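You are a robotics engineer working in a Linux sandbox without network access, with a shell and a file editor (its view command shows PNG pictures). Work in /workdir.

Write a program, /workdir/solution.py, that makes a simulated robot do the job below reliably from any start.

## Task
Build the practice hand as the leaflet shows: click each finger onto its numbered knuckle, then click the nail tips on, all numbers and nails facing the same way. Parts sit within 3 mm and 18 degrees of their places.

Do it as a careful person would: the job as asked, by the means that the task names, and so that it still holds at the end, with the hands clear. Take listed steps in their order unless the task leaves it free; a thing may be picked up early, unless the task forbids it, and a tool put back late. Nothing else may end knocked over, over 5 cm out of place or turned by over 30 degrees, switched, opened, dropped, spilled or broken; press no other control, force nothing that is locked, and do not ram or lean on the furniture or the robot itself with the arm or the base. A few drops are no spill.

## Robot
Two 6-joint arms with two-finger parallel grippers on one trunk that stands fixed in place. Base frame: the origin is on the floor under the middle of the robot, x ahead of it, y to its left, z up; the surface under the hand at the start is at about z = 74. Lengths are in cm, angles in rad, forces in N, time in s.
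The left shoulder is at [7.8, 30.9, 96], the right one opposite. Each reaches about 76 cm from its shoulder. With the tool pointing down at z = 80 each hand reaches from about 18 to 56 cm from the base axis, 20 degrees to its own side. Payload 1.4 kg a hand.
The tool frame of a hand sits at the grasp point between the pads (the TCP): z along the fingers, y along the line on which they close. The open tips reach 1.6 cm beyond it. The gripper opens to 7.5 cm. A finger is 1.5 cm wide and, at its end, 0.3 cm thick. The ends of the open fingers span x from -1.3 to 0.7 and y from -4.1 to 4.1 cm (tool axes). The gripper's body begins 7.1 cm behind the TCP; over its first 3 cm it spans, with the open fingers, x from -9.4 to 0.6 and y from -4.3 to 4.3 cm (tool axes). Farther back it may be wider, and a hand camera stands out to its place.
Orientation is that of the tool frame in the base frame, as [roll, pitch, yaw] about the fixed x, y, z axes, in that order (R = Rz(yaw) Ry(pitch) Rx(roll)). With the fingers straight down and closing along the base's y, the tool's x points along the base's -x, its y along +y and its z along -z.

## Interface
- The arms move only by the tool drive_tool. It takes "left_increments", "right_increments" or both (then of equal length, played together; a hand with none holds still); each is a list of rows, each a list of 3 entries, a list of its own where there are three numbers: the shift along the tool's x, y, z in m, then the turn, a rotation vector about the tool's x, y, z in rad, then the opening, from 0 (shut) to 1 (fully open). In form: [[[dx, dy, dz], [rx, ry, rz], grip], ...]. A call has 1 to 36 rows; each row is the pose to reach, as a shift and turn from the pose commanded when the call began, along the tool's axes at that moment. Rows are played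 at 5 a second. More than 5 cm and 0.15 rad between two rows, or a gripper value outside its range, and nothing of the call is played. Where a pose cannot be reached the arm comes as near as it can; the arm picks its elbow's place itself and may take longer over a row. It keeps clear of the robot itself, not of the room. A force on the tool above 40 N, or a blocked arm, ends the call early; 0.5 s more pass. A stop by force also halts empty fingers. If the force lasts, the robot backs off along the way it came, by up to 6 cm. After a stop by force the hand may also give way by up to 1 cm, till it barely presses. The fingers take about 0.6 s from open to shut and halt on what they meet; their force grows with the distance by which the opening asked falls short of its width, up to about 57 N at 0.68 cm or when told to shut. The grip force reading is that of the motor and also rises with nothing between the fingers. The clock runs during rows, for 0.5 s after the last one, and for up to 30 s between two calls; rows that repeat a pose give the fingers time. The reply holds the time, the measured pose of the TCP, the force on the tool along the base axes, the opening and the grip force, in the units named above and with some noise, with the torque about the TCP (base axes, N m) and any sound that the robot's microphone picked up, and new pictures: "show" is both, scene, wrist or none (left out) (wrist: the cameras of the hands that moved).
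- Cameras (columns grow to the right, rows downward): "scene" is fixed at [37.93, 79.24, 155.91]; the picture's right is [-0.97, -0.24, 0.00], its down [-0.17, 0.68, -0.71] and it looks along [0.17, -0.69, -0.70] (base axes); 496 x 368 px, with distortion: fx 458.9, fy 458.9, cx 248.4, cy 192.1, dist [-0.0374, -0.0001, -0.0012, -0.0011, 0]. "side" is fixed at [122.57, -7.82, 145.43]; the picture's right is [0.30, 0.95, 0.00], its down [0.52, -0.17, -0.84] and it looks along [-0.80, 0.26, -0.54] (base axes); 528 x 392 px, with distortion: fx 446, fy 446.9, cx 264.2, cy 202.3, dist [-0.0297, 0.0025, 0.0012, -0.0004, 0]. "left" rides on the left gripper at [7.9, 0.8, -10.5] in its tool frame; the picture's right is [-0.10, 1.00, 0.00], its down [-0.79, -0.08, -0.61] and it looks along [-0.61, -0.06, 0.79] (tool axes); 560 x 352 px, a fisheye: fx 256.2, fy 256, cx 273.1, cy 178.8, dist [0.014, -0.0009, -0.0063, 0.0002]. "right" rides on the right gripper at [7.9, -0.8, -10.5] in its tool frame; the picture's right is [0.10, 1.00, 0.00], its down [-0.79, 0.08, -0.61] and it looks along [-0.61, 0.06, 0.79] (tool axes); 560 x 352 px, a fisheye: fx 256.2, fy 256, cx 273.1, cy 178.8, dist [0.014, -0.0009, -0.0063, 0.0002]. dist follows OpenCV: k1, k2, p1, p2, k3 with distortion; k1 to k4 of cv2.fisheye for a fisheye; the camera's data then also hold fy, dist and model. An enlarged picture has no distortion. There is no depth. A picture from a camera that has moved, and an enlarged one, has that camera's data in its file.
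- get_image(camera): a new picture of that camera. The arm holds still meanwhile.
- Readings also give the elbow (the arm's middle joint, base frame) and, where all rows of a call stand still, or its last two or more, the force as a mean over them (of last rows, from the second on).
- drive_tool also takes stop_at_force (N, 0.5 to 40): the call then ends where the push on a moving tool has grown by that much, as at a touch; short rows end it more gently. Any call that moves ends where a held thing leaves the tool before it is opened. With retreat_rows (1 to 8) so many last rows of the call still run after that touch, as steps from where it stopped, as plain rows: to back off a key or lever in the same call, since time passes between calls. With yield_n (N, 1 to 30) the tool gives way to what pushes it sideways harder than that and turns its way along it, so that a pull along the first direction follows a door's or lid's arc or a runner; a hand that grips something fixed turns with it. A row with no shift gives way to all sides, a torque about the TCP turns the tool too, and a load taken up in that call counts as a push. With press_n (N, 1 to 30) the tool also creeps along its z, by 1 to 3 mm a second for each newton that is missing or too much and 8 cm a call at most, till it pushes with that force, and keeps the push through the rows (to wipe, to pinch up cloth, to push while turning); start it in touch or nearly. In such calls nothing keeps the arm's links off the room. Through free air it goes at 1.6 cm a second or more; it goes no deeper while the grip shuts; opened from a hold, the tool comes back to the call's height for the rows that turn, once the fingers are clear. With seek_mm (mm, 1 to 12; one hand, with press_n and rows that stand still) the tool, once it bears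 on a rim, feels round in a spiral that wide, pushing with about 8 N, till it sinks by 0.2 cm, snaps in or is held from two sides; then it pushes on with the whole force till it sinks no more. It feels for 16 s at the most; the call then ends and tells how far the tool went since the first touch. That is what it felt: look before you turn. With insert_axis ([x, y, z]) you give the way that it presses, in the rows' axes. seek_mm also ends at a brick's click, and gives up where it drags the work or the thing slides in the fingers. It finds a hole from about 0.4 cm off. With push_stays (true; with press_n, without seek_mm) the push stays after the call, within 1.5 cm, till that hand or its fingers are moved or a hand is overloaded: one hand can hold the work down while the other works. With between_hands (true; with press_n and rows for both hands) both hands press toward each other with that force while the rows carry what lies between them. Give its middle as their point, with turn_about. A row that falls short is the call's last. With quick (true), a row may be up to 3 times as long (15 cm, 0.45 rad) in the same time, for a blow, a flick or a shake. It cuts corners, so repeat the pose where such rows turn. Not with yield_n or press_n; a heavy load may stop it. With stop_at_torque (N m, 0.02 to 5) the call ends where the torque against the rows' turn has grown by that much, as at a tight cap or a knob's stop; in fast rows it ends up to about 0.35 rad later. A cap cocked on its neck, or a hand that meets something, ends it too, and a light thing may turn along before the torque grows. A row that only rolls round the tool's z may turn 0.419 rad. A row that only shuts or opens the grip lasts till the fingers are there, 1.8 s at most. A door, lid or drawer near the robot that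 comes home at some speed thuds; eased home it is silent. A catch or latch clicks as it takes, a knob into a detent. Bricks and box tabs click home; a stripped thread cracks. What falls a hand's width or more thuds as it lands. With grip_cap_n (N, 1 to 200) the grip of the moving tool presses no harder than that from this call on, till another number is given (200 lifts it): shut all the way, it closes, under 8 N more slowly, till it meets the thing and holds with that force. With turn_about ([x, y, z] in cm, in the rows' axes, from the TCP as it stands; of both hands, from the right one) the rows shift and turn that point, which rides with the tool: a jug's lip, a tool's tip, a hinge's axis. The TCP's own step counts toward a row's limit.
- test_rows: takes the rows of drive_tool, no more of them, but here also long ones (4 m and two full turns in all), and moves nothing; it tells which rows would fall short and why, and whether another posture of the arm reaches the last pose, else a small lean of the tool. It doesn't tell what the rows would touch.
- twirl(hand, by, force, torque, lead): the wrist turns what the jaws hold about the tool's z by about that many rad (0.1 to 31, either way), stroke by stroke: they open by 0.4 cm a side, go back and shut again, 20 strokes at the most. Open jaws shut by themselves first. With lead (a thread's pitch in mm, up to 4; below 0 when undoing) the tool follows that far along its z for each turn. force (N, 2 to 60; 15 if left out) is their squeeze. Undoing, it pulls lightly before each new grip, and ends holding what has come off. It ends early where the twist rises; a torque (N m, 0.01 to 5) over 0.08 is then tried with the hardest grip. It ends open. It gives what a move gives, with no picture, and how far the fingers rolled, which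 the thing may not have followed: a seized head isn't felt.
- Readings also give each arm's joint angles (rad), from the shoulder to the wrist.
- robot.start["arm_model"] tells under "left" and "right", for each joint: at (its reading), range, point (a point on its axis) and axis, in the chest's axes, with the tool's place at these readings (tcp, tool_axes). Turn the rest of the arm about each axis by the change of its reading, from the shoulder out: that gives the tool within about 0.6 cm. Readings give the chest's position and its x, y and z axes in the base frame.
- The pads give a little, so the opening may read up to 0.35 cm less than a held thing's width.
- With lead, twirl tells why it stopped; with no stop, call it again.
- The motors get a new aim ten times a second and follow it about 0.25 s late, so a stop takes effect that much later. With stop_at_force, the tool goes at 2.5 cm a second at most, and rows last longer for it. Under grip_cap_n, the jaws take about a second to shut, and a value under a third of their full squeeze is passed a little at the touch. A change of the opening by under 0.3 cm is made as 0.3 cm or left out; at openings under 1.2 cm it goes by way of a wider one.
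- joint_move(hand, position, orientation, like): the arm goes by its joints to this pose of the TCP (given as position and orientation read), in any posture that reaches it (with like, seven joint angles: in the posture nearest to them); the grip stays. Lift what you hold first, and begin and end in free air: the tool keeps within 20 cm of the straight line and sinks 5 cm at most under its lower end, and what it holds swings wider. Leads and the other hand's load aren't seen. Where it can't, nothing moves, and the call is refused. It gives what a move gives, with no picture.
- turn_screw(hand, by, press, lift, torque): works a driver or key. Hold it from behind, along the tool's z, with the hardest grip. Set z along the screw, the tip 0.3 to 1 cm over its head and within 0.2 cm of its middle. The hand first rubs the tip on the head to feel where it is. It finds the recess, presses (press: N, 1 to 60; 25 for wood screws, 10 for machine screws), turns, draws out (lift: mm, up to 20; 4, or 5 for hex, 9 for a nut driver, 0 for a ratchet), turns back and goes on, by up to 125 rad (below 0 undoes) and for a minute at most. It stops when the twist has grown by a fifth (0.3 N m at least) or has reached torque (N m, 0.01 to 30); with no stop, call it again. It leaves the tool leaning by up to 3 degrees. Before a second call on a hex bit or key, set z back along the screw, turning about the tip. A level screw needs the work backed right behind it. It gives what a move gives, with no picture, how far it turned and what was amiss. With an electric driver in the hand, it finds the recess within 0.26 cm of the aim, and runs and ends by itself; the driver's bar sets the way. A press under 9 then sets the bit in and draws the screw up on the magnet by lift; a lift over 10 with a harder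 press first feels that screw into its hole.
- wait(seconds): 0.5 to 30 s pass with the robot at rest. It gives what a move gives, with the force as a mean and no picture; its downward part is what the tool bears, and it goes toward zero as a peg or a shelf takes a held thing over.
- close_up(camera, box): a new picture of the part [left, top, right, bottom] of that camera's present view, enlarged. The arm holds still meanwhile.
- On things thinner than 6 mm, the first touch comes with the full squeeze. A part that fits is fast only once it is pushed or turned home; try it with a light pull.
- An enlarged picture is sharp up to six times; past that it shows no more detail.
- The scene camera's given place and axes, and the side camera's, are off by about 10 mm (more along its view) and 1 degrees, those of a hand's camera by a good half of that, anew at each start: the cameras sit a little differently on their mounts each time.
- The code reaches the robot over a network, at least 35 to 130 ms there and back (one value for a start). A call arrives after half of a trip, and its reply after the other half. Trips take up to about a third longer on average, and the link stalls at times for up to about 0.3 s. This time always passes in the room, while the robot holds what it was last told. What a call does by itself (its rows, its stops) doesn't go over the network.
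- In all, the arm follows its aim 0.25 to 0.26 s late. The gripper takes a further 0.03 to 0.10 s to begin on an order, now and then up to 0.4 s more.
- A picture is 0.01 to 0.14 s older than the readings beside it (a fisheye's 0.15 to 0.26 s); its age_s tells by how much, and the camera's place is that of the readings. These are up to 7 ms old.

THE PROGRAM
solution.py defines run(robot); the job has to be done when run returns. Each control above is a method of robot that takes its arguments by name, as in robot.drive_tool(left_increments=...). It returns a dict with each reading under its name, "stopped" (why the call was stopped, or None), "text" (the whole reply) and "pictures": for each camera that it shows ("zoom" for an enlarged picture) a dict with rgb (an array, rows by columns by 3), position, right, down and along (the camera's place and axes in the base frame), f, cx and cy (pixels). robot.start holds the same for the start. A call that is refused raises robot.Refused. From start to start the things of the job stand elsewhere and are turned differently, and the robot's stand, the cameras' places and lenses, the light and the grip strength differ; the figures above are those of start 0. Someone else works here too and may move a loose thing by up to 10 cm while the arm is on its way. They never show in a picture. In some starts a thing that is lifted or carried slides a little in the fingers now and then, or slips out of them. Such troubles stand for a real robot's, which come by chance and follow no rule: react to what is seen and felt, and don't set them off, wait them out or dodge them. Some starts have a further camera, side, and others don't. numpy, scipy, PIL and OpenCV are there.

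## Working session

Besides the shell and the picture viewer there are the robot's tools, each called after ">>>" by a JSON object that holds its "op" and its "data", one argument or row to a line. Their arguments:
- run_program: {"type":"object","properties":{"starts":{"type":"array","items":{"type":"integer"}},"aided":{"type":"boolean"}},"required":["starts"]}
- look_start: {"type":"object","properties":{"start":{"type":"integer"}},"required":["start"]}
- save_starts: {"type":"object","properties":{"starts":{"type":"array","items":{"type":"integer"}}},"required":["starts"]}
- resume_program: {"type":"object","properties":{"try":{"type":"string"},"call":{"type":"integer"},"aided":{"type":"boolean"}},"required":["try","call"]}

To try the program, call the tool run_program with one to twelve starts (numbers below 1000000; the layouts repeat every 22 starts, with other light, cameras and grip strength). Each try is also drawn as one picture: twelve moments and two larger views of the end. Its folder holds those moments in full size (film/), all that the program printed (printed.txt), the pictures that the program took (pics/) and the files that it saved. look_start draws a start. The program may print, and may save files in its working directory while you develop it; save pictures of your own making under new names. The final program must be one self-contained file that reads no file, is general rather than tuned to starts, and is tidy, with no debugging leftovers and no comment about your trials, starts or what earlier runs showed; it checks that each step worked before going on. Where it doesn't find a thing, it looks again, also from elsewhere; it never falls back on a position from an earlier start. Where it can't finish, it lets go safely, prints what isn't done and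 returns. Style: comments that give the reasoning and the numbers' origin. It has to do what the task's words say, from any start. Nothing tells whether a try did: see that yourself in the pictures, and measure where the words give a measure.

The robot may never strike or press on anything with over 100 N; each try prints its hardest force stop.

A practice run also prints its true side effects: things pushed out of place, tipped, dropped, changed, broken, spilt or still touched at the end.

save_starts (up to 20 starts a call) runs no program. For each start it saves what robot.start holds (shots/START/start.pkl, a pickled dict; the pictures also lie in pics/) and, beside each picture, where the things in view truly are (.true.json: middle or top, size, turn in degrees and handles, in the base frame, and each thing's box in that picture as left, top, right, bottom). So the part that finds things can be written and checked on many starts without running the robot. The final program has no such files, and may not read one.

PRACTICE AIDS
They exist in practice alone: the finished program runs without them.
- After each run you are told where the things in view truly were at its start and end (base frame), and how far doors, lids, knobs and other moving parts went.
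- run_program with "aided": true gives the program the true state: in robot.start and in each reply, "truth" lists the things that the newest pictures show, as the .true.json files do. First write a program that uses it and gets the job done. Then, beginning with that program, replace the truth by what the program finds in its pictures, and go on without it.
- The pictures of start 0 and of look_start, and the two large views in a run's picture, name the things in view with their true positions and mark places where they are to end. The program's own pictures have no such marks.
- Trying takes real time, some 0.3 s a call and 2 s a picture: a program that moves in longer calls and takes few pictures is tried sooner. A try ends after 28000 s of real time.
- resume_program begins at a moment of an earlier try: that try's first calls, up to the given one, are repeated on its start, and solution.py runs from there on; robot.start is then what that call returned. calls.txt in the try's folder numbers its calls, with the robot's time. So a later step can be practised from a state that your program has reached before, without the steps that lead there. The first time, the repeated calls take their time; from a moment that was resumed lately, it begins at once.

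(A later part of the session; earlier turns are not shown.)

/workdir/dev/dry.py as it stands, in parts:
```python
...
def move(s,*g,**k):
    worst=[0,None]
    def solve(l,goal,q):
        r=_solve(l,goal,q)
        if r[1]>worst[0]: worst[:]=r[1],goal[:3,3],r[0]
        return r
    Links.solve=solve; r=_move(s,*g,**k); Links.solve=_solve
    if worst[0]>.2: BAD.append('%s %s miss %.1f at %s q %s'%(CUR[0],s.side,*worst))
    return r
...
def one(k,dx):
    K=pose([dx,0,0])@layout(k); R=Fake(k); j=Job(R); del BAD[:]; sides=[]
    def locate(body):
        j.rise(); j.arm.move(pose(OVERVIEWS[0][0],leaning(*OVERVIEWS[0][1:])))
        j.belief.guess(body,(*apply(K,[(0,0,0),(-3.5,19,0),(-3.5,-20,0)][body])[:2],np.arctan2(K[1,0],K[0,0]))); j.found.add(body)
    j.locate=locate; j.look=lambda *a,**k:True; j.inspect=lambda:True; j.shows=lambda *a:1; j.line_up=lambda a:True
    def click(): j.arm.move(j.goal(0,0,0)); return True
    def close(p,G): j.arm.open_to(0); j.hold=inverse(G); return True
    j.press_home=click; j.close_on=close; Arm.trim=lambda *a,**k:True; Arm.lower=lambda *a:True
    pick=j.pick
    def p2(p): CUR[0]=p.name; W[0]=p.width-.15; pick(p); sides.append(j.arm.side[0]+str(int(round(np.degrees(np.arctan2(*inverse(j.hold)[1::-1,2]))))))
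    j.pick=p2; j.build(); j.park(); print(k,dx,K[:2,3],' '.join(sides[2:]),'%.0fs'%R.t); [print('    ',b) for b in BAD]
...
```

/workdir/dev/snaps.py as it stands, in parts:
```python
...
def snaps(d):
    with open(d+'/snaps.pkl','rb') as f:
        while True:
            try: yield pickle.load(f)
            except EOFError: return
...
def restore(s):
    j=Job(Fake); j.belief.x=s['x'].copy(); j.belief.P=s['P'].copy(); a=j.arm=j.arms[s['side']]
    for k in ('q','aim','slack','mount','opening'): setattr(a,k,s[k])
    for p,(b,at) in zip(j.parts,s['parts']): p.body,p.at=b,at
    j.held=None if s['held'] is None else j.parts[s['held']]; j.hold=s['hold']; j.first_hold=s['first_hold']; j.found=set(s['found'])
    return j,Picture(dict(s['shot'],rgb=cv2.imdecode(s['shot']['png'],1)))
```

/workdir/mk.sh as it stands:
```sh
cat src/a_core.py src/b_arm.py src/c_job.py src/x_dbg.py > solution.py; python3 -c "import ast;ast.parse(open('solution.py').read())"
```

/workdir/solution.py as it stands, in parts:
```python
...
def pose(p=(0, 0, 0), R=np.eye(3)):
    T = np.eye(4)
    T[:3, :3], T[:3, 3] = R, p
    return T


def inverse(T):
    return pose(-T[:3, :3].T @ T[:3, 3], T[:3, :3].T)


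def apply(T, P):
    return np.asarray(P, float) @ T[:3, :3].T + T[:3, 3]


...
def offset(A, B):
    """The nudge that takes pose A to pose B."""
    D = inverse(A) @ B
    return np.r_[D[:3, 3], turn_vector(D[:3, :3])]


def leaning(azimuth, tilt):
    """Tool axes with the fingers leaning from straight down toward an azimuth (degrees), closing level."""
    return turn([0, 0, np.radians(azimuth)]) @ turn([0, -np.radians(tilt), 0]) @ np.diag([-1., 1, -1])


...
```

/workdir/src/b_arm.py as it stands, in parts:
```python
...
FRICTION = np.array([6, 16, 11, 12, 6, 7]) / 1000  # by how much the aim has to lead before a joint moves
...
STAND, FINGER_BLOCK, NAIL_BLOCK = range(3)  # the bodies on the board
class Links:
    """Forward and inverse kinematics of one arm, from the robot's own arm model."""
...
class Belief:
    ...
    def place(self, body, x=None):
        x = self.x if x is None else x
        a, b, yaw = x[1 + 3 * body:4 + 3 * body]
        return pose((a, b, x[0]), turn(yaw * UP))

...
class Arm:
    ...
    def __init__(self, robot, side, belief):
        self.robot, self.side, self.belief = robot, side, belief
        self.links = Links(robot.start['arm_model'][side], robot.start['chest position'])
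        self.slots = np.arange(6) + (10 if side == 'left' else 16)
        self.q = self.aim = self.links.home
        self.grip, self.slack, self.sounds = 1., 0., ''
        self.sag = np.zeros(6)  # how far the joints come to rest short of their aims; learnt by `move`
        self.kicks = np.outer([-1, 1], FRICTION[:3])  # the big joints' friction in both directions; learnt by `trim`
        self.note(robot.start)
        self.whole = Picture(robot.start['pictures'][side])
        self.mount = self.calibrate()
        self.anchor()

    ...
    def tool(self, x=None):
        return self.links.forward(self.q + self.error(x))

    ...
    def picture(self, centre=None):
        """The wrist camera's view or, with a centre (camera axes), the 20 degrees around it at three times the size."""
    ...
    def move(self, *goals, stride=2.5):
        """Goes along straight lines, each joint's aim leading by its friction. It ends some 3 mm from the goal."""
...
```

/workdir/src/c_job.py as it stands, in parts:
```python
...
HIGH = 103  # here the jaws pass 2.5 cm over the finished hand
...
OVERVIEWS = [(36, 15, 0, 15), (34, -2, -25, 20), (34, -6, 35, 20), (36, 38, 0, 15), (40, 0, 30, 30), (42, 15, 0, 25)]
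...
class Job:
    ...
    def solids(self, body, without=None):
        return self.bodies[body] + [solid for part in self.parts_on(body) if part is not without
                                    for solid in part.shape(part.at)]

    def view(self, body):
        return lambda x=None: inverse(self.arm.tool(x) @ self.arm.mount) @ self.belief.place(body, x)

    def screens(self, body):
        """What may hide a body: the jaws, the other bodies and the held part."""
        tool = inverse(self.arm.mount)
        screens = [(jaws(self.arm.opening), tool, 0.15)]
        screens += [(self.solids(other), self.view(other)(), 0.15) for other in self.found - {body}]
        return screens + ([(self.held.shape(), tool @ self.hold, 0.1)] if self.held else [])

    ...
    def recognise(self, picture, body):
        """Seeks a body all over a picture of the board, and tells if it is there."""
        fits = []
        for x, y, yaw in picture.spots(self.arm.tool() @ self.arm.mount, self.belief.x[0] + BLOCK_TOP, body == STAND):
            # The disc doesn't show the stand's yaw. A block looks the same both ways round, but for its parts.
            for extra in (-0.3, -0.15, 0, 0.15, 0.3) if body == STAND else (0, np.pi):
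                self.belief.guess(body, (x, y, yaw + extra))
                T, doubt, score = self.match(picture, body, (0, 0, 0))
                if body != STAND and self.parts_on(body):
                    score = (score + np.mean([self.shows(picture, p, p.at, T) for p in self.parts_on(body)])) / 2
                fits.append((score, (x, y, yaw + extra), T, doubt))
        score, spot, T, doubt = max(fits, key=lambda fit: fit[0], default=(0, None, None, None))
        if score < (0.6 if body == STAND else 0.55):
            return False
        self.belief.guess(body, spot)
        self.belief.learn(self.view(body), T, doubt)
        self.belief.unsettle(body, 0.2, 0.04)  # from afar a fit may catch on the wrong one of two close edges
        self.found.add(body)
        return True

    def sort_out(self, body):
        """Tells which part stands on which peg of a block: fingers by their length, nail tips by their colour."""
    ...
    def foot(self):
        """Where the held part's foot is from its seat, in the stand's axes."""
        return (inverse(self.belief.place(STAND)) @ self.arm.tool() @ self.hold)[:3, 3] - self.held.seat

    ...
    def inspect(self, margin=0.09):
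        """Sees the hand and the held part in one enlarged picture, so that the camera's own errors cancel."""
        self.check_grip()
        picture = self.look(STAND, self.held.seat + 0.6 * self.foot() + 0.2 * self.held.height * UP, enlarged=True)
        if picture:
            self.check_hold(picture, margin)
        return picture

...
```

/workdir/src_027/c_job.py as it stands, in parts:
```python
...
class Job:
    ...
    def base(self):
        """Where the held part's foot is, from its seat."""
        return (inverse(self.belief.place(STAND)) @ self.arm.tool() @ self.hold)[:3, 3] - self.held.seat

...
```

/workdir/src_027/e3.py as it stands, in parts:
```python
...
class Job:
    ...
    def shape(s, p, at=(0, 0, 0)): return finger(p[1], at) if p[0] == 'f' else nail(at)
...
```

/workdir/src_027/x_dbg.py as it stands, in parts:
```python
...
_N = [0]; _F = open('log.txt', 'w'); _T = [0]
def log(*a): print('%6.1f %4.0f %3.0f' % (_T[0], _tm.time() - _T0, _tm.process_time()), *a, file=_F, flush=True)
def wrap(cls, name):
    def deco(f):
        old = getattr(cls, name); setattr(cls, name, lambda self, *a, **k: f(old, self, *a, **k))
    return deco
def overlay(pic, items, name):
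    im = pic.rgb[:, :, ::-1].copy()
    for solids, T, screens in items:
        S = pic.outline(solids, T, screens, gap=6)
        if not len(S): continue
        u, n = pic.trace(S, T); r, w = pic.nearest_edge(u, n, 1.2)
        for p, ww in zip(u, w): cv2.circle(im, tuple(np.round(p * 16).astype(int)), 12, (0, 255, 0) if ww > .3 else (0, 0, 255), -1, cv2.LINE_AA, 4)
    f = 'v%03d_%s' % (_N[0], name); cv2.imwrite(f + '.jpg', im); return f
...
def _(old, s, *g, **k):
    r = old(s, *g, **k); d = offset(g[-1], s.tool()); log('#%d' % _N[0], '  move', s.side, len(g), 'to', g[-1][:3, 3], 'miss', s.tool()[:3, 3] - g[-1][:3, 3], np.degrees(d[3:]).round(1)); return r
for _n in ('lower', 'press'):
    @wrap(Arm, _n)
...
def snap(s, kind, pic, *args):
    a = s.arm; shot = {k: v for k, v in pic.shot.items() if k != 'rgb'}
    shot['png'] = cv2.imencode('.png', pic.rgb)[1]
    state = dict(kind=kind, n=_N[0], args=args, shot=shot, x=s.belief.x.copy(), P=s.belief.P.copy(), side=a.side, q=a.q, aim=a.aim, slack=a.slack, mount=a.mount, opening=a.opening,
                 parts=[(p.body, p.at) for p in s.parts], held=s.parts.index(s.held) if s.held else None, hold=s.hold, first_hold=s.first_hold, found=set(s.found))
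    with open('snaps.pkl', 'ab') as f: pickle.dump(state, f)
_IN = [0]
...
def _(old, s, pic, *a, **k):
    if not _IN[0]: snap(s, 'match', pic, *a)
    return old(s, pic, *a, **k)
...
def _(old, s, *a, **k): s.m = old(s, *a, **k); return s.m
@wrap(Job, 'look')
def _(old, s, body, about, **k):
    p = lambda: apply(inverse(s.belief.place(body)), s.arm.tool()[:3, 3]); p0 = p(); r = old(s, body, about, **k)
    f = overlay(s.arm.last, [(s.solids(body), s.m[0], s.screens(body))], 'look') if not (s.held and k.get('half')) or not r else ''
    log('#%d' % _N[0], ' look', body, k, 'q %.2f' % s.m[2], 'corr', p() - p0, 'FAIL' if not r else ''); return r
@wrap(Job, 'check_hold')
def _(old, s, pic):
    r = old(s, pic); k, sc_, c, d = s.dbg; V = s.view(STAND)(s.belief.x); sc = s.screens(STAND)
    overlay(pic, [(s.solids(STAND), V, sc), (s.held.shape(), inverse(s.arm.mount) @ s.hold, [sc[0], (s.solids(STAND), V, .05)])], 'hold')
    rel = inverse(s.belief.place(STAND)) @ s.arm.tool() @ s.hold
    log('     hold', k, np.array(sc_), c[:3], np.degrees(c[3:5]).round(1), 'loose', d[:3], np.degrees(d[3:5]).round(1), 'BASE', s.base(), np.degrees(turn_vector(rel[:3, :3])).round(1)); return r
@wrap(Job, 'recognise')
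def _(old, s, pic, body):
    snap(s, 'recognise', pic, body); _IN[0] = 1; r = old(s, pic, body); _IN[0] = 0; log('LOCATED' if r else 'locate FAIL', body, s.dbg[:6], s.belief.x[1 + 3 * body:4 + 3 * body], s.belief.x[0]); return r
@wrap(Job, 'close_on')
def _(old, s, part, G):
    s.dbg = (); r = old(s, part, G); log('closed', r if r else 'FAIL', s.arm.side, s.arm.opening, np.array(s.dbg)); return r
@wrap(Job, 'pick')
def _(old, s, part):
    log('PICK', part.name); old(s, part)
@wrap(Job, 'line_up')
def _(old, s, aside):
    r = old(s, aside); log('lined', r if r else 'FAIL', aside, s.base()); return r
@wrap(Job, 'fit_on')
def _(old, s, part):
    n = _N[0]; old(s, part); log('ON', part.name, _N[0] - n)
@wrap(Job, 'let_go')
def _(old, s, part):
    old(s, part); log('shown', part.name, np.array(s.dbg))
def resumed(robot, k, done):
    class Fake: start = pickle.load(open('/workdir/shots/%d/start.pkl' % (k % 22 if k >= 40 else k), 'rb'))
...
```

```bash
cd /workdir && python3 - <<'E'
p='src/b_arm.py'; s=open(p).read()
s=s.replace("""        self.kicks = np.outer([-1, 1], FRICTION[:3])  # the big joints' friction in both directions; learnt by `trim`
""","""        self.kicks = np.outer([-1, 1], [0.005, 0.018, 0.012])  # what starts the big joints each way; learnt by `trim`
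""")
open(p,'w').write(s)
p='src/c_job.py'; s=open(p).read()
s=s.replace("""        fits = []
        for x, y, yaw in picture.spots""","""        fits, before = [], (self.belief.x.copy(), self.belief.P.copy())
        for x, y, yaw in picture.spots""")
s=s.replace("""        if score < (0.6 if body == STAND else 0.55):
            return False
""","""        if score < (0.6 if body == STAND else 0.55):
            self.belief.x, self.belief.P = before
            return False
""")
open(p,'w').write(s)
p='src/x_dbg.py'; s=open(p).read()
a=s.index("@wrap(Job, 'look')"); b=s.index("@wrap(Job, 'pick')")
s=s[:a]+'''@wrap(Job, 'look')
def _(old, s, body, about, **k):
    p = lambda: apply(inverse(s.belief.place(body)), s.arm.tool()[:3, 3]); p0 = p(); r = old(s, body, about, **k)
    f = overlay(s.arm.last, [(s.solids(body), s.m[0], s.screens(body))], 'look') if not (s.held and k.get('enlarged')) or not r else ''
    log('#%d' % _N[0], ' look', body, ''.join(n[0] for n in k if k[n]), 'q %.2f' % s.m[2], 'corr', p() - p0, 'FAIL' if not r else ''); return r
_FITS = []
@wrap(Picture, 'fit')
def _(old, s, *a, **k): r = old(s, *a, **k); _FITS.append(r); return r
@wrap(Job, 'check_hold')
def _(old, s, pic, margin):
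    del _FITS[:]; h0 = s.first_hold; r = old(s, pic, margin); V = s.view(STAND)(); sc = s.screens(STAND); slid = max(_FITS[1:], key=lambda f: f[2])
    c, d = offset(h0, s.hold), offset(h0, s.arm.mount @ slid[0]); k = 0 if h0 is s.first_hold else 2
    overlay(pic, [(s.solids(STAND), V, sc), (s.held.shape(), inverse(s.arm.mount) @ s.hold, [sc[0], (s.solids(STAND), V, .05)])], 'hold')
    rel = inverse(s.belief.place(STAND)) @ s.arm.tool() @ s.hold
    log('     hold', k, np.array([_FITS[0][2], slid[2]]), c[:3], np.degrees(c[3:5]).round(1), 'loose', d[:3], 'BASE', s.foot(), np.degrees(offset(np.eye(4), rel)[3:]).round(1), s.held.name[:5], s.arm.opening); return r
@wrap(Job, 'recognise')
def _(old, s, pic, body):
    del _FITS[:]; snap(s, 'recognise', pic, body); _IN[0] = 1; r = old(s, pic, body); _IN[0] = 0
    log('LOCATED' if r else 'locate FAIL', body, np.array(sorted(f[2] for f in _FITS)[::-2][:5]), s.belief.x[1 + 3 * body:4 + 3 * body], s.belief.x[0]); return r
_lsa = linear_sum_assignment
def linear_sum_assignment(M, maximize):
    import itertools; tot = sorted((M[range(5), p].sum(), p) for p in itertools.permutations(range(5)))[::-1]
    log('SORTED' if tot[0][1] == (0, 1, 2, 3, 4) else 'SORT FAIL', tot[0][1], 'margin %.2f' % (tot[0][0] - tot[1][0])); return _lsa(M, maximize=maximize)
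@wrap(Job, 'close_on')
def _(old, s, part, G):
    s.hold = None; r = old(s, part, G); log('closed', r if r else 'FAIL', s.arm.side, s.arm.opening, '' if s.hold is None else inverse(s.hold)[:3, 3] - G[:3, 3]); return r
'''+s[b:]
s=s.replace("""@wrap(Job, 'let_go')
def _(old, s, part):
    old(s, part); log('shown', part.name, np.array(s.dbg))
""","""@wrap(Job, 'shows')
def _(old, s, *a): r = old(s, *a); s.sh = getattr(s, 'sh', [])[-5:] + [r]; return r
@wrap(Job, 'confirm')
def _(old, s, part):
    s.sh = []
    try: old(s, part)
    finally: log('shown' if len(s.sh) == 2 else 'shown FAIL', part.name, np.array(s.sh))
""")
s=s.replace(".base()",".foot()")
s=s.replace("np.degrees(d[3:]).round(1)); return r\nfor _n","np.degrees(d[3:]).round(1), 'sag', (s.sag * 1000).round().astype(int)); return r\nfor _n")
s=s.replace("if not _IN[0]: snap(s, 'match', pic, *a)","if not _IN[0]: snap(s, 'match', pic, *a, *k.values())")
open(p,'w').write(s)
p='dev/dry.py'; s=open(p).read()
s=s.replace("j.arm.move(pose(OVERVIEWS[0][0],leaning(*OVERVIEWS[0][1:])))","j.arm.move(pose((*OVERVIEWS[0][:2],HIGH),leaning(*OVERVIEWS[0][2:])))").replace("j.shows=lambda *a:1;","j.confirm=lambda p:1;")
s=s.replace("r=_move(s,*g,**k); Links.solve=_solve","r=_move(s,*g,**k); Links.solve=_solve; s.sag*=0")
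open(p,'w').write(s)
p='dev/stat.py'; s=open(p).read(); open(p,'w').write(s)
E
sh mk.sh; grep -n "turn_vector" solution.py dev/lay.py; python3 dev/dry.py 0 2>&1 | cut -c1-150 | tail -40
cat > dev/t1.py <<'E'
exec(open('/workdir/dev/snaps.py').read())
import time
for d in sorted(glob.glob('/workdir/runs/027_start10[45]')):
    n=0
    for s in snaps(d):
        j,pic=restore(s); t=time.time()
        if s['kind']=='recognise':
            print('rec',j.recognise(pic,s['args'][0]),j.belief.x[:10],end=' ')
            if s['args'][0]: j.arm.picture=lambda c=None:pic; print(j.sort_out(s['args'][0]),[bool((p.at==a[1]).all()) for p,a in zip(j.parts,s['parts'])].count(True),end='')
            print()
        elif s['held'] is not None and s['args'][2]==16 and n<3:
            n+=1; j.arm.picture=lambda c=None:pic; h=j.hold; print(bool(j.inspect()),offset(h,j.hold),j.foot(),time.time()-t)
E
python3 dev/t1.py
```

```text
0 0.0 [51.89  6.85] l-45 l-58 l-64 r14 r60 l-60 l-62 l-66 276s
1 0.0 [52.7  17.35] l-45 l-58 l-64 r14 l-68 l-60 l-62 l-66 280s
2 0.0 [51.13 11.35] l-45 l-58 l-64 r14 r60 l-60 l-62 l-66 278s
3 0.0 [51.99 14.95] l-45 l-58 l-64 r14 r60 l-60 l-62 l-66 278s
4 0.0 [51.33 17.65] l-45 l-58 l-64 r14 r60 l-60 l-62 l-66 278s
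5 0.0 [56.14 28.05] l-45 l-45 l-54 l3 l-60 l-60 l-62 l-60 269s
     green nail tip right miss 0.4 at [ 26.55  -5.94 103.  ] q [0.76 0.29 1.3  1.54 1.56 0.76]
     ring finger left miss 0.2 at [50.61 55.27 85.5 ] q [-0.68  1.23  0.47  1.54  0.79 -1.71]
     ring finger left miss 0.2 at [50.61 55.27 85.5 ] q [-0.68  1.23  0.47  1.54  0.79 -1.71]
     ring finger left miss 0.6 at [50.61 55.27 87.65] q [-0.68  1.17  0.51  1.54  0.79 -1.7 ]
6 0.0 [51.43  7.75] l-45 l-58 l-64 r14 r60 l-60 l-62 l-66 277s
7 0.0 [51.67 22.75] l-45 l-58 l-64 l3 l-68 l-60 l-62 l-66 266s
     green nail tip right miss 0.5 at [ 26.91  -5.27 103.  ] q [0.78 0.31 1.27 1.54 1.58 0.77]
8 0.0 [51.97  3.45] l-45 l-58 l-64 r14 r60 l-60 l-62 l-66 279s
9 0.0 [51.97  9.55] l-45 l-58 l-64 r14 r60 l-60 l-62 l-66 277s
10 0.0 [51.36 19.55] l-45 l-58 l-64 r14 l-68 l-60 l-62 l-66 276s
11 0.0 [52.01 17.15] l-45 l-58 l-64 r14 r60 l-60 l-62 l-66 281s
12 0.0 [47.29  8.95] l-45 l-58 l-64 r14 r60 l-60 l-62 l-66 277s
13 0.0 [51.69 17.95] l-45 l-58 l-64 r14 r60 l-60 l-62 l-66 282s
14 0.0 [47.03 11.85] l-45 l-58 l-64 r14 r60 l-60 l-62 l-66 275s
15 0.0 [46.41 11.95] l-45 l-58 l-64 r14 r60 l-60 l-62 l-66 277s
16 0.0 [51.79 19.95] l-45 l-58 l-64 r14 l-68 l-60 l-62 l-66 282s
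     blue nail tip right miss 0.6 at [ 47.28  13.01 103.  ] q [0.9  0.95 0.4  1.04 2.03 0.46]
17 0.0 [51.3   4.25] l-45 l-58 l-64 r14 r60 l-60 l-62 l-66 276s
18 0.0 [51.9  12.75] l-45 l-58 l-64 r14 r60 l-60 l-62 l-66 278s
19 0.0 [47.03 14.05] l-45 l-58 l-64 r14 r60 l-60 l-62 l-66 279s
20 0.0 [51.2  17.45] l-45 l-58 l-64 r14 r60 l-60 l-62 l-66 280s
21 0.0 [47.19 12.15] l-45 l-58 l-64 r14 r60 l-60 l-62 l-66 278s
rec True [74.95 52.25 18.99 -0.03  0.    0.    0.    0.    0.    0.  ] 
rec True [75.02 52.64 18.86 -0.03 49.66 37.97 -0.03  0.    0.    0.  ] True 10
True [ 0.25  0.05 -0.79  0.   -0.01  0.  ] [-3.47  0.33  0.58] 0.25071120262145996
True [ 0.01  0.    0.    0.   -0.   -0.  ] [-0.28  0.01  1.28] 0.229142427444458
True [ 0. -0. -0.  0.  0. -0.] [ 0.08 -0.21  1.6 ] 0.22870278358459473
rec True [74.67 53.24 18.8   0.01 49.37 37.89  0.01 49.69 -1.31  0.01] True 10
rec True [74.66 51.81  4.53  0.04  0.    0.    0.    0.    0.    0.  ] 
rec True [74.5  51.31  4.69  0.04 46.89 23.46  0.05  0.    0.    0.  ] True 10
True [ 0.05  0.08  0.01 -0.01 -0.   -0.  ] [-2.53  0.28  1.72] 0.2319190502166748
True [-0. -0.  0. -0.  0.  0.] [-0.1   0.18  1.94] 0.22783398628234863
True [ 0.01 -0.   -0.02 -0.    0.   -0.  ] [-0.09 -0.21  1.43] 0.21782732009887695
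rec True [ 74.72  50.66   4.62   0.    46.99  23.55  -0.01  46.8  -15.04   0.  ] True 10
```

```bash
cd /workdir && ls && cat mk.sh && wc -l src/*.py solution.py && ls runs | tail -15
```

```text
dev
mk.sh
mont.py
overview.txt
pics
runs
shots
solution.py
src
src_022
src_026
src_027
start0
cat src/a_core.py src/b_arm.py src/c_job.py src/x_dbg.py > solution.py; python3 -c "import ast;ast.parse(open('solution.py').read())"
   355 src/a_core.py
   253 src/b_arm.py
   432 src/c_job.py
    16 src/e10.py
    13 src/e11.py
    14 src/e12.py
    15 src/e13.py
    77 src/e3.py
    32 src/e4.py
    27 src/e5.py
    16 src/e6.py
     8 src/e7.py
    10 src/e8.py
    11 src/e9.py
    60 src/ej.py
   311 src/old_a_core.py
   136 src/old_b_arm.py
    24 src/old_x_dbg.py
   105 src/x_dbg.py
  1145 solution.py
  3060 total
026_start6
026_start7
026_start8
027_start0
027_start101
027_start102
027_start103
027_start104
027_start105
027_start106
027_start107
027_start108
027_start109
027_start111
027_start115
```

```bash
cd /workdir && cat src/a_core.py
```

```text
"""Builds the practice hand: five fingers onto their knuckles, then five nail tips onto the fingers.

A peg takes its part from about 3 mm off, but the arms' readings are off by millimetres and degrees. So outlines of
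the kit's shapes are fitted to wrist pictures, and a Kalman filter turns each fit into corrections both of where the
things stand and of the arm's joint angles. The last pictures before a part goes down show it and its peg together.

Lengths are in cm, forces in N and angles in rad, except azimuths and tilts (degrees). A pose is a 4 x 4 matrix.
"""
import re
from functools import partial

import cv2
import numpy as np
from scipy.optimize import linear_sum_assignment
from scipy.spatial.transform import Rotation

# ---------------------------------------------------------------- poses

UP = np.array([0, 0, 1.])


def turn(v):
    return cv2.Rodrigues(np.asarray(v, float))[0]


def pose(p=(0, 0, 0), R=np.eye(3)):
    T = np.eye(4)
    T[:3, :3], T[:3, 3] = R, p
    return T


def inverse(T):
    return pose(-T[:3, :3].T @ T[:3, 3], T[:3, :3].T)


def apply(T, P):
    return np.asarray(P, float) @ T[:3, :3].T + T[:3, 3]


def unit(v):
    return v / (np.linalg.norm(v, axis=-1, keepdims=True) + 1e-12)


def nudge(T, d):
    """T shifted by d[:3] and turned by d[3:], in its own axes."""
    return T @ pose(d[:3], turn(d[3:]))


def offset(A, B):
    """The nudge that takes pose A to pose B."""
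    D = inverse(A) @ B
    return np.r_[D[:3, 3], Rotation.from_matrix(D[:3, :3]).as_rotvec()]


def leaning(azimuth, tilt):
    """Tool axes with the jaws leaning from straight down toward an azimuth, and closing level."""
    return turn(np.radians(azimuth) * UP) @ turn([0, -np.radians(tilt), 0]) @ np.diag([-1., 1, -1])


# ---------------------------------------------------------------- shapes

class Solid:
    """A stack of convex rings. It knows which of its edges an eye sees, and what it hides from that eye.

    Rings in `creases` are sharp and show as lines, rings in `skip` never show, and the upright edges of a `boxy`
    solid show too. A solid that isn't `traced` is too rough for matching and only hides others.
    """

    def __init__(self, rings, creases=(), skip=(), boxy=False, traced=True):
        rings = np.asarray(rings, float)
        self.traced, self.boxy = traced, boxy
        mid = rings.mean(1, keepdims=True)
        cap = np.ones_like(rings[:1])
        V = self.corners = np.concatenate([mid[:1] * cap, rings, mid[-1:] * cap])
        W = np.roll(V, -1, 1)
        N = unit(np.cross(W[1:] - V[:-1], V[1:] - W[:-1]))
        self.normals = N * np.sign(N[0, 0] @ (mid[0, 0] - mid[-1, 0]))
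        self.levels = (self.normals * (V[1:] + V[:-1] + W[1:] + W[:-1]) / 4).sum(-1)
        self.crease = np.isin(np.arange(len(rings)), creases)
        self.used = ~np.isin(np.arange(len(rings)), skip)
        # Each slice between two rings is convex. It is taken a little small, so as not to hide its own edges.
        up = self.normals[-1, 0]
        h = mid[:, 0] @ up
        self.wall_normals = np.concatenate([self.normals[1:-1], np.tile([up, -up], (len(h) - 1, 1, 1))], 1)
        self.wall_levels = np.c_[self.levels[1:-1] - 0.015, h[1:] + 1e-3, 1e-3 - h[:-1]]
        self.wall_levels[-1, -2] -= 0.015
        self.wall_levels[0, -1] -= 0.015
        self.centre = mid.mean((0, 1))
        self.radius = np.linalg.norm(rings - self.centre, axis=-1).max()

    def edges(self, eye):
        """Both ends of the outlines and creases that face the eye."""
        front = self.normals @ eye > self.levels
        V, W = self.corners, np.roll(self.corners, -1, 1)
        a, b = front[1:-1], np.roll(front[1:-1], 1, 1)
        along = (a != b) | (a & b & self.boxy)
        around = ((front[1:] != front[:-1]) | (front[1:] & self.crease[:, None])) & self.used[:, None]
        return np.r_[V[1:-2][along], V[1:-1][around]], np.r_[V[2:-1][along], W[1:-1][around]]

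    def hides(self, eye, P, grow=0.):
        """Which lines of sight to the points P pass through the solid, grown by that much."""
        d, w = P - eye, self.centre - eye
        a, r = unit(d) @ w, self.radius + grow
        near = np.nonzero((w @ w - a * a < r * r) & (a - r < np.linalg.norm(d, axis=1)))[0]
        hidden = np.zeros(len(P), bool)
        if len(near):
            rate = np.einsum('bpk,nk->nbp', self.wall_normals, d[near])
            t = (self.wall_levels + grow - self.wall_normals @ eye) / np.where(rate == 0, 1e-12, rate)
            hidden[near] = (np.where(rate < 0, t, 0).max(2) < np.where(rate >= 0, t, 1).min(2)).any(1)
        return hidden


# The sizes of the kit and of the jaws are measured in enlarged wrist pictures. Each thing has its origin in the middle
# of its foot, z up, and its numbers or nails toward -x. Lists run from the thumb to the little finger.
KNUCKLES = np.array([[0, -6.4, 9.4], [0, -3.225, 13.9], [0, -1.075, 14.3], [0, 1.075, 14.0], [0, 3.225, 13.2]])
KNUCKLE_RADII = [1.09, 0.985, 0.985, 0.985, 0.935]
LENGTHS = [3.6, 5.0, 6.0, 5.5, 4.0]
FINGER_RADII = [(1.02, 0.99, 1.05)] + 3 * [(0.92, 0.892, 0.922)] + [(0.855, 0.834, 0.86)]  # foot, waist, bulge
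BLOCK_TOP = 1.4
# Both blocks have the same five pegs; they are listed in the order in which the kit is packed.
FINGER_PEGS = np.array([(x, y, BLOCK_TOP) for x, y in [(-2.8, 0), (-2.8, -7), (2.8, 3.5), (-2.8, 7), (2.8, -3.5)]])
NAIL_PEGS = FINGER_PEGS[[4, 3, 1, 0, 2]]
ROUND = np.c_[np.cos(np.arange(32) * np.pi / 16), np.sin(np.arange(32) * np.pi / 16)]


def lathe(profile, at=(0, 0, 0), **options):
    """A round solid from pairs of radius and height."""
    return Solid([np.c_[r * ROUND, np.full(32, z)] + at for r, z in profile], **options)


def peg(at, radius, height, chamfer):
    return lathe([(radius, 0), (radius, height - chamfer), (radius - chamfer, height)], at, creases=[1])


def finger(i, at=(0, 0, 0)):
    L, (foot, waist, bulge) = LENGTHS[i], FINGER_RADII[i]
    body = lathe([(foot, 0), (waist, 0.39 * L), (bulge, 0.567 * L), (0.81, L)], at, creases=[3], skip=[1, 2])
    return [body, peg(at + L * UP, 0.36, 0.8, 0.11)]


def nail(at=(0, 0, 0)):
    """A round cap and its curved plate, which is given by heights and half widths."""
    cap = lathe([(0.82, 0), (0.816, 1.45), (0.74, 1.91), (0.53, 2.33)], at, creases=[3], skip=[1, 2])
    t = np.linspace(-1, 1, 9)
    plate = Solid([np.c_[0.66 * (t * w) ** 2 - 0.885, t * w, np.full(9, z)] + at for z, w in
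                   [(0.8, 0.28), (1.0, 0.645), (1.63, 0.742), (2.5, 0.716), (3.17, 0.59), (3.69, 0.27)]])
    return [cap, plate]


def stand():
    """The disc, the knuckles with their pegs and, roughly, the palm and the ball of the thumb."""
    solids = [lathe([(5.96, 0), (5.96, 1.46), (5.7, 1.6)])]
    for at, r, root in zip(KNUCKLES, KNUCKLE_RADII, [8.2] + 4 * [12.9]):
        solids.append(lathe([(r, root - at[2]), (r, -0.1), (r - 0.1, 0)], at, creases=[1], skip=[0]))
        solids.append(peg(at, 0.425, 1.2, 0.13))
    oval = np.sign(ROUND) * abs(ROUND) ** 0.6
    palm = [(1.8, 2.6, 1.4), (1.6, 2.4, 4.5), (1.7, 3.7, 7), (1.5, 4.3, 10.5), (1.2, 4.2, 12.9)]
    solids.append(Solid([np.c_[oval * (a, b), np.full(32, z)] for a, b, z in palm], traced=False))
    ball = [(1.3, -2, 4.8), (1.2, -4.5, 7), (1, -6, 8.5)]
    solids.append(Solid([np.c_[ROUND * (r, 1.3 * r) + (0, y), np.full(32, z)] for r, y, z in ball], traced=False))
    return solids


def block(*peg_size):
    square = np.array([(-1, -1), (1, -1), (1, 1), (-1, 1)])
    slab = Solid([np.c_[square * (4.8 - bevel, 9.2 - bevel), np.full(4, z)]
                  for bevel, z in [(0, 0), (0, BLOCK_TOP - 0.15), (0.15, BLOCK_TOP)]], creases=[1], skip=[0])
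    return [slab] + [peg(at, *peg_size) for at in FINGER_PEGS]


def jaws(opening):
    """Both jaws in the tool's axes. A ring is z, the x of its back, and the inner and outer face beyond the opening."""
    rings = [(-3.6, -5.14, 0.24, 1.79), (-1.15, -2.93, 0.1, 0.77), (0.2, -1.7, 0.01, 0.53),
             (1.5, -0.45, 0.01, 0.31), (1.6, -0.35, 0.01, 0.26)]
    y = opening / 2
    return [Solid([[(back, s * (y + inner), z), (0.7, s * (y + inner), z), (0.7, s * (y + outer), z),
                    (back, s * (y + 0.6 * outer + 0.06), z)] for z, back, inner, outer in rings], boxy=True, skip=[0])
            for s in (-1, 1)]


# ---------------------------------------------------------------- matching shapes to pictures

class Picture:
    """A wrist picture, whole (fisheye) or enlarged. Below, T is a shape's pose in the camera's axes, and screens are
    what may hide the shape, each as (solids, their pose, margin)."""
    FAINT = 1.2  # a step in tone about twice the grain's; an edge of this strength counts half

    def __init__(self, shot):
        self.shot, self.f = shot, shot['f']
        self.fisheye = shot.get('model') == 'fisheye'
        self.centre = np.array([shot['cx'], shot['cy']])
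        self.size = np.array(shot['rgb'].shape[1::-1])
        axes = Rotation.from_matrix(np.c_[shot['right'], shot['down'], shot['along']]).as_matrix()
        self.place = pose(shot['position'], axes)
        self.slop = 1 if self.fisheye else 1.7  # pixels by which a true edge may lie off the model's
        self.tones = self.tone(cv2.GaussianBlur(shot['rgb'].astype(np.float32), (0, 0), 0.7 if self.fisheye else 1.1))

    @staticmethod
    def tone(rgb):
        """Brightness, redness and yellowness. The root makes the grain alike in dark and bright places."""
        r, g, b = np.moveaxis(2 * np.sqrt(rgb + 8), -1, 0)
        return np.stack([(r + g + b) / 3, 1.5 * (r - g), (r + g) / 2 - b], -1)

    def tones_at(self, u):
        return cv2.remap(self.tones, u.astype(np.float32), None, cv2.INTER_LINEAR, borderMode=cv2.BORDER_REPLICATE)

    def pixels(self, X):
        if self.fisheye:
            r = np.hypot(X[..., 0], X[..., 1]) + 1e-9
            t = np.arctan2(r, X[..., 2])
            gain = t * np.polyval([*self.shot['dist'][::-1], 1], t * t) / r
        else:
            gain = 1 / np.maximum(X[..., 2], 1e-3)
        return X[..., :2] * gain[..., None] * (self.f, self.shot.get('fy', self.f)) + self.centre

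    def holds(self, u, margin):
        """Which pixels are in the picture. The fisheye is black beyond some 60 degrees (1.04 rad) from its axis."""
        inside = ((u > margin) & (u < self.size - 1 - margin)).all(-1)
        return inside & (np.linalg.norm(u - self.centre, axis=-1) < 1.04 * self.f) if self.fisheye else inside

    def outline(self, solids, T, screens=(), gap=5, margin=3):
        """Points on the visible edges, `gap` pixels apart, each with its edge's direction (in the shape's axes)."""
        eye, found = inverse(T)[:3, 3], []
        for solid in solids:
            if solid.traced:
                a, b = solid.edges(eye)
                ray = (a + b) / 2 - eye
                length = self.f * np.linalg.norm(np.cross(b - a, ray), axis=1) / (ray * ray).sum(1)
                run = np.cumsum(length)
                at = np.arange(gap / 2, length.sum(), gap)
                k = np.searchsorted(run, at - 1e-6)
                found.append(np.c_[b[k] - ((run[k] - at) / length[k])[:, None] * (b - a)[k], unit((b - a)[k])])
        S = np.concatenate(found)
        X = apply(T, S[:, :3])
        S = S[(X[:, 2] > 2) & self.holds(self.pixels(X), margin)]
        for group, place, grow in [(solids, T, 0), *screens]:
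            for solid in group:
                S = S[~solid.hides(inverse(place)[:3, 3], apply(inverse(place) @ T, S[:, :3]), grow)]
        return S

    def trace(self, S, T):
        """An outline's pixels and their normals."""
        u = self.pixels(apply(T, S[:, :3]))
        return u, unit(self.pixels(apply(T, S[:, :3] + 0.01 * S[:, 3:])) - u)[:, ::-1] * (1, -1)

    def nearest_edge(self, u, n, spread):
        """How far along each normal the likeliest edge lies, and a score from 0 to 1 for its strength and nearness."""
        reach = int(np.ceil(2.5 * spread)) + 1
        steps = np.arange(-reach - 1, reach + 2)
        across, along = u[:, None] + steps[:, None] * n[:, None], n[:, None, ::-1] * (1, -1)
        line = np.mean([self.tones_at(across + side * along) for side in (-1.5, 0, 1.5)], 0)
        g = np.linalg.norm(line[:, 2:] - line[:, :-2], axis=2)
        before, mid, after = g[:, :-2], g[:, 1:-1], g[:, 2:]
        peak = (mid >= before) & (mid > after)
        off = steps[2:-2] + peak * 0.5 * (before - after) / np.minimum(before - 2 * mid + after, -1e-6)
        score = peak * mid ** 2 / (mid ** 2 + self.FAINT ** 2) * np.exp(-0.5 * (off / spread) ** 2)
        best = np.arange(len(u)), score.argmax(1)
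        return off[best], score[best]

    def agreement(self, solids, T, screens):
        """The mean score of a shape's outline: 0.5 to 0.9 where the shape is, 0.1 to 0.35 on other things."""
        S = self.outline(solids, T, screens, gap=3)
        return self.nearest_edge(*self.trace(S, T), self.slop)[1].mean() if len(S) > 8 else 0.

    def edge_maps(self, blur):
        """Blurred edge strength for 12 directions, less its local mean, so that clutter doesn't attract a shape."""
        gx, gy = cv2.Sobel(self.tones, -1, 1, 0) / 4, cv2.Sobel(self.tones, -1, 0, 1) / 4
        a, b, c = (gx * gx).sum(2), (gy * gy).sum(2), (gx * gy).sum(2)
        strength, angle = (a + b) / (a + b + self.FAINT ** 2), np.arctan2(2 * c, a - b)
        maps = []
        for k in range(12):
            m = (strength * np.maximum(np.cos(angle - k * np.pi / 6), 0) ** 3).astype(np.float32)
            m = cv2.GaussianBlur(cv2.dilate(m, np.ones((2 * blur + 1,) * 2)), (0, 0), blur)
            maps.append(m - 0.7 * cv2.blur(m, (12 * blur + 1,) * 2))
        return np.array(maps)

    def search(self, solids, T, about, reach, screens=(), rolls=(0,), scales=(1,), blur=2):
        """A rough pose: the best shift of the outline within `reach` pixels, for each of the rolls about the line of
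        sight to the shape's point `about` and each of the scales of its distance."""
        pivot = apply(T, about)
        S = self.outline(solids, T, screens, gap=7, margin=-reach / 2)
        pad = 2 * reach + 120
        maps = np.pad(self.edge_maps(blur), ((0, 0), (pad, pad), (pad, pad)))
        best = -np.inf, T, np.zeros(2)
        for roll in rolls:
            for scale in scales:
                trial = pose(pivot * (scale - 1), turn(unit(pivot) * roll)) @ T
                u, n = self.trace(S, trial)
                bins = np.round(np.arctan2(n[:, 1], n[:, 0]) * 12 / np.pi).astype(int) % 12
                votes = np.zeros((2 * reach // blur + 1,) * 2)
                for (x, y), k in zip(np.round(u).astype(int) + pad, bins):
                    if reach <= x < maps.shape[2] - reach and reach <= y < maps.shape[1] - reach:
                        votes += maps[k, y - reach:y + reach + 1:blur, x - reach:x + reach + 1:blur]
                if votes.max() > best[0]:
                    row, column = np.unravel_index(votes.argmax(), votes.shape)
                    best = votes.max(), trial, np.array([column, row]) * blur - reach
        _, T, shift = best
        # A shift of the whole outline is a turn of the camera.
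        goal = self.pixels(pivot) + shift
        for _ in range(4):
            X = apply(T, about)
            u = self.pixels(X)
            slope = np.array([self.pixels(turn(1e-4 * a) @ X) - u for a in np.eye(3)]).T / 1e-4
            T = pose(R=turn(np.linalg.pinv(slope, 1e-3) @ (goal - u))) @ T
        return T

    def fit(self, solids, T, expected, doubt, screens=(), spreads=(5, 4, 3, 2.5, 2, 1.5, 1.2, 1, 1)):
        """Draws the outline from T onto ever nearer edges, weighed against the expected pose and its covariance
        (`doubt`). Gives the pose, its covariance and the agreement."""
        prior = np.linalg.inv(doubt)
        for k, spread in enumerate(np.maximum(spreads, self.slop)):
            if k % 3 == 0:
                S = self.outline(solids, T, screens)
                if len(S) < 12:
                    return expected, doubt, 0.
            u, n = self.trace(S, T)
            miss, score = self.nearest_edge(u, n, spread)
            J = np.array([((self.pixels(apply(nudge(T, d), S[:, :3])) - u) * n).sum(1) for d in 1e-4 * np.eye(6)])
            J = J.T / 1e-4
            weighted = J.T * score / (1.5 * spread) ** 2  # neighbours err alike, so each counts less than in full
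            info = prior + weighted @ J
            T = nudge(T, np.linalg.solve(info, weighted @ miss - prior @ offset(expected, T)))
        return T, np.linalg.inv(info), score.mean()

    def spots(self, camera, level, disc):
        """Up to three likely places (x, y, yaw) of the stand's disc or of a block, from a plan view at that height of
        all that the arms reach. The disc is darker than the board and the wood is redder, on every side."""
        step = 0.4
        x, y = np.meshgrid(np.arange(20, 78, step), np.arange(-60, 85, step))
        u = self.pixels(apply(inverse(camera), np.dstack([x, y, np.full_like(x, level)])))
        plan = cv2.remap(self.shot['rgb'], u.astype(np.float32), None, cv2.INTER_LINEAR)
        red, _, blue = cv2.split(cv2.GaussianBlur(np.log(plan + np.float32(15)), (0, 0), 1))
        if disc:
            tone, yaws = -np.maximum(red, blue), [0.]
            sides = [(6 * ROUND[k:k + 8], ROUND[k:k + 8]) for k in (4, 12, 20)]  # the hand hides the far quarter
        else:
            tone, yaws = red - blue, np.radians(np.arange(-88, 90, 4))
            along = np.linspace(-0.85, 0.85, 16)[:, None]
            sides = [((n + along * n[::-1]) * (4.8, 9.2), n) for n in np.array([(1, 0), (-1, 0), (0, 1), (0, -1)])]
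        contrast = []
        for yaw in yaws:
            steps = []
            for rim, normal in sides:
                kernel = np.zeros((61, 61), np.float32)
                for sign in (1, -1):
                    cells = np.round((rim - sign * 0.9 * normal) @ turn(yaw * UP)[:2, :2].T / step).astype(int) + 30
                    np.add.at(kernel, (cells[:, 1], cells[:, 0]), sign / len(rim))
                steps.append(cv2.filter2D(tone, -1, kernel))
            contrast.append(np.min(steps, 0))
        best, found = np.max(contrast, 0) * self.holds(u, 15) * (x < 66), []
        while len(found) < 3 and best.max() > 0.1:
            k = np.unravel_index(best.argmax(), best.shape)
            found.append((x[k], y[k], yaws[np.argmax([c[k] for c in contrast])]))
            best[np.hypot(x - x[k], y - y[k]) < 9] = 0
        return found
```

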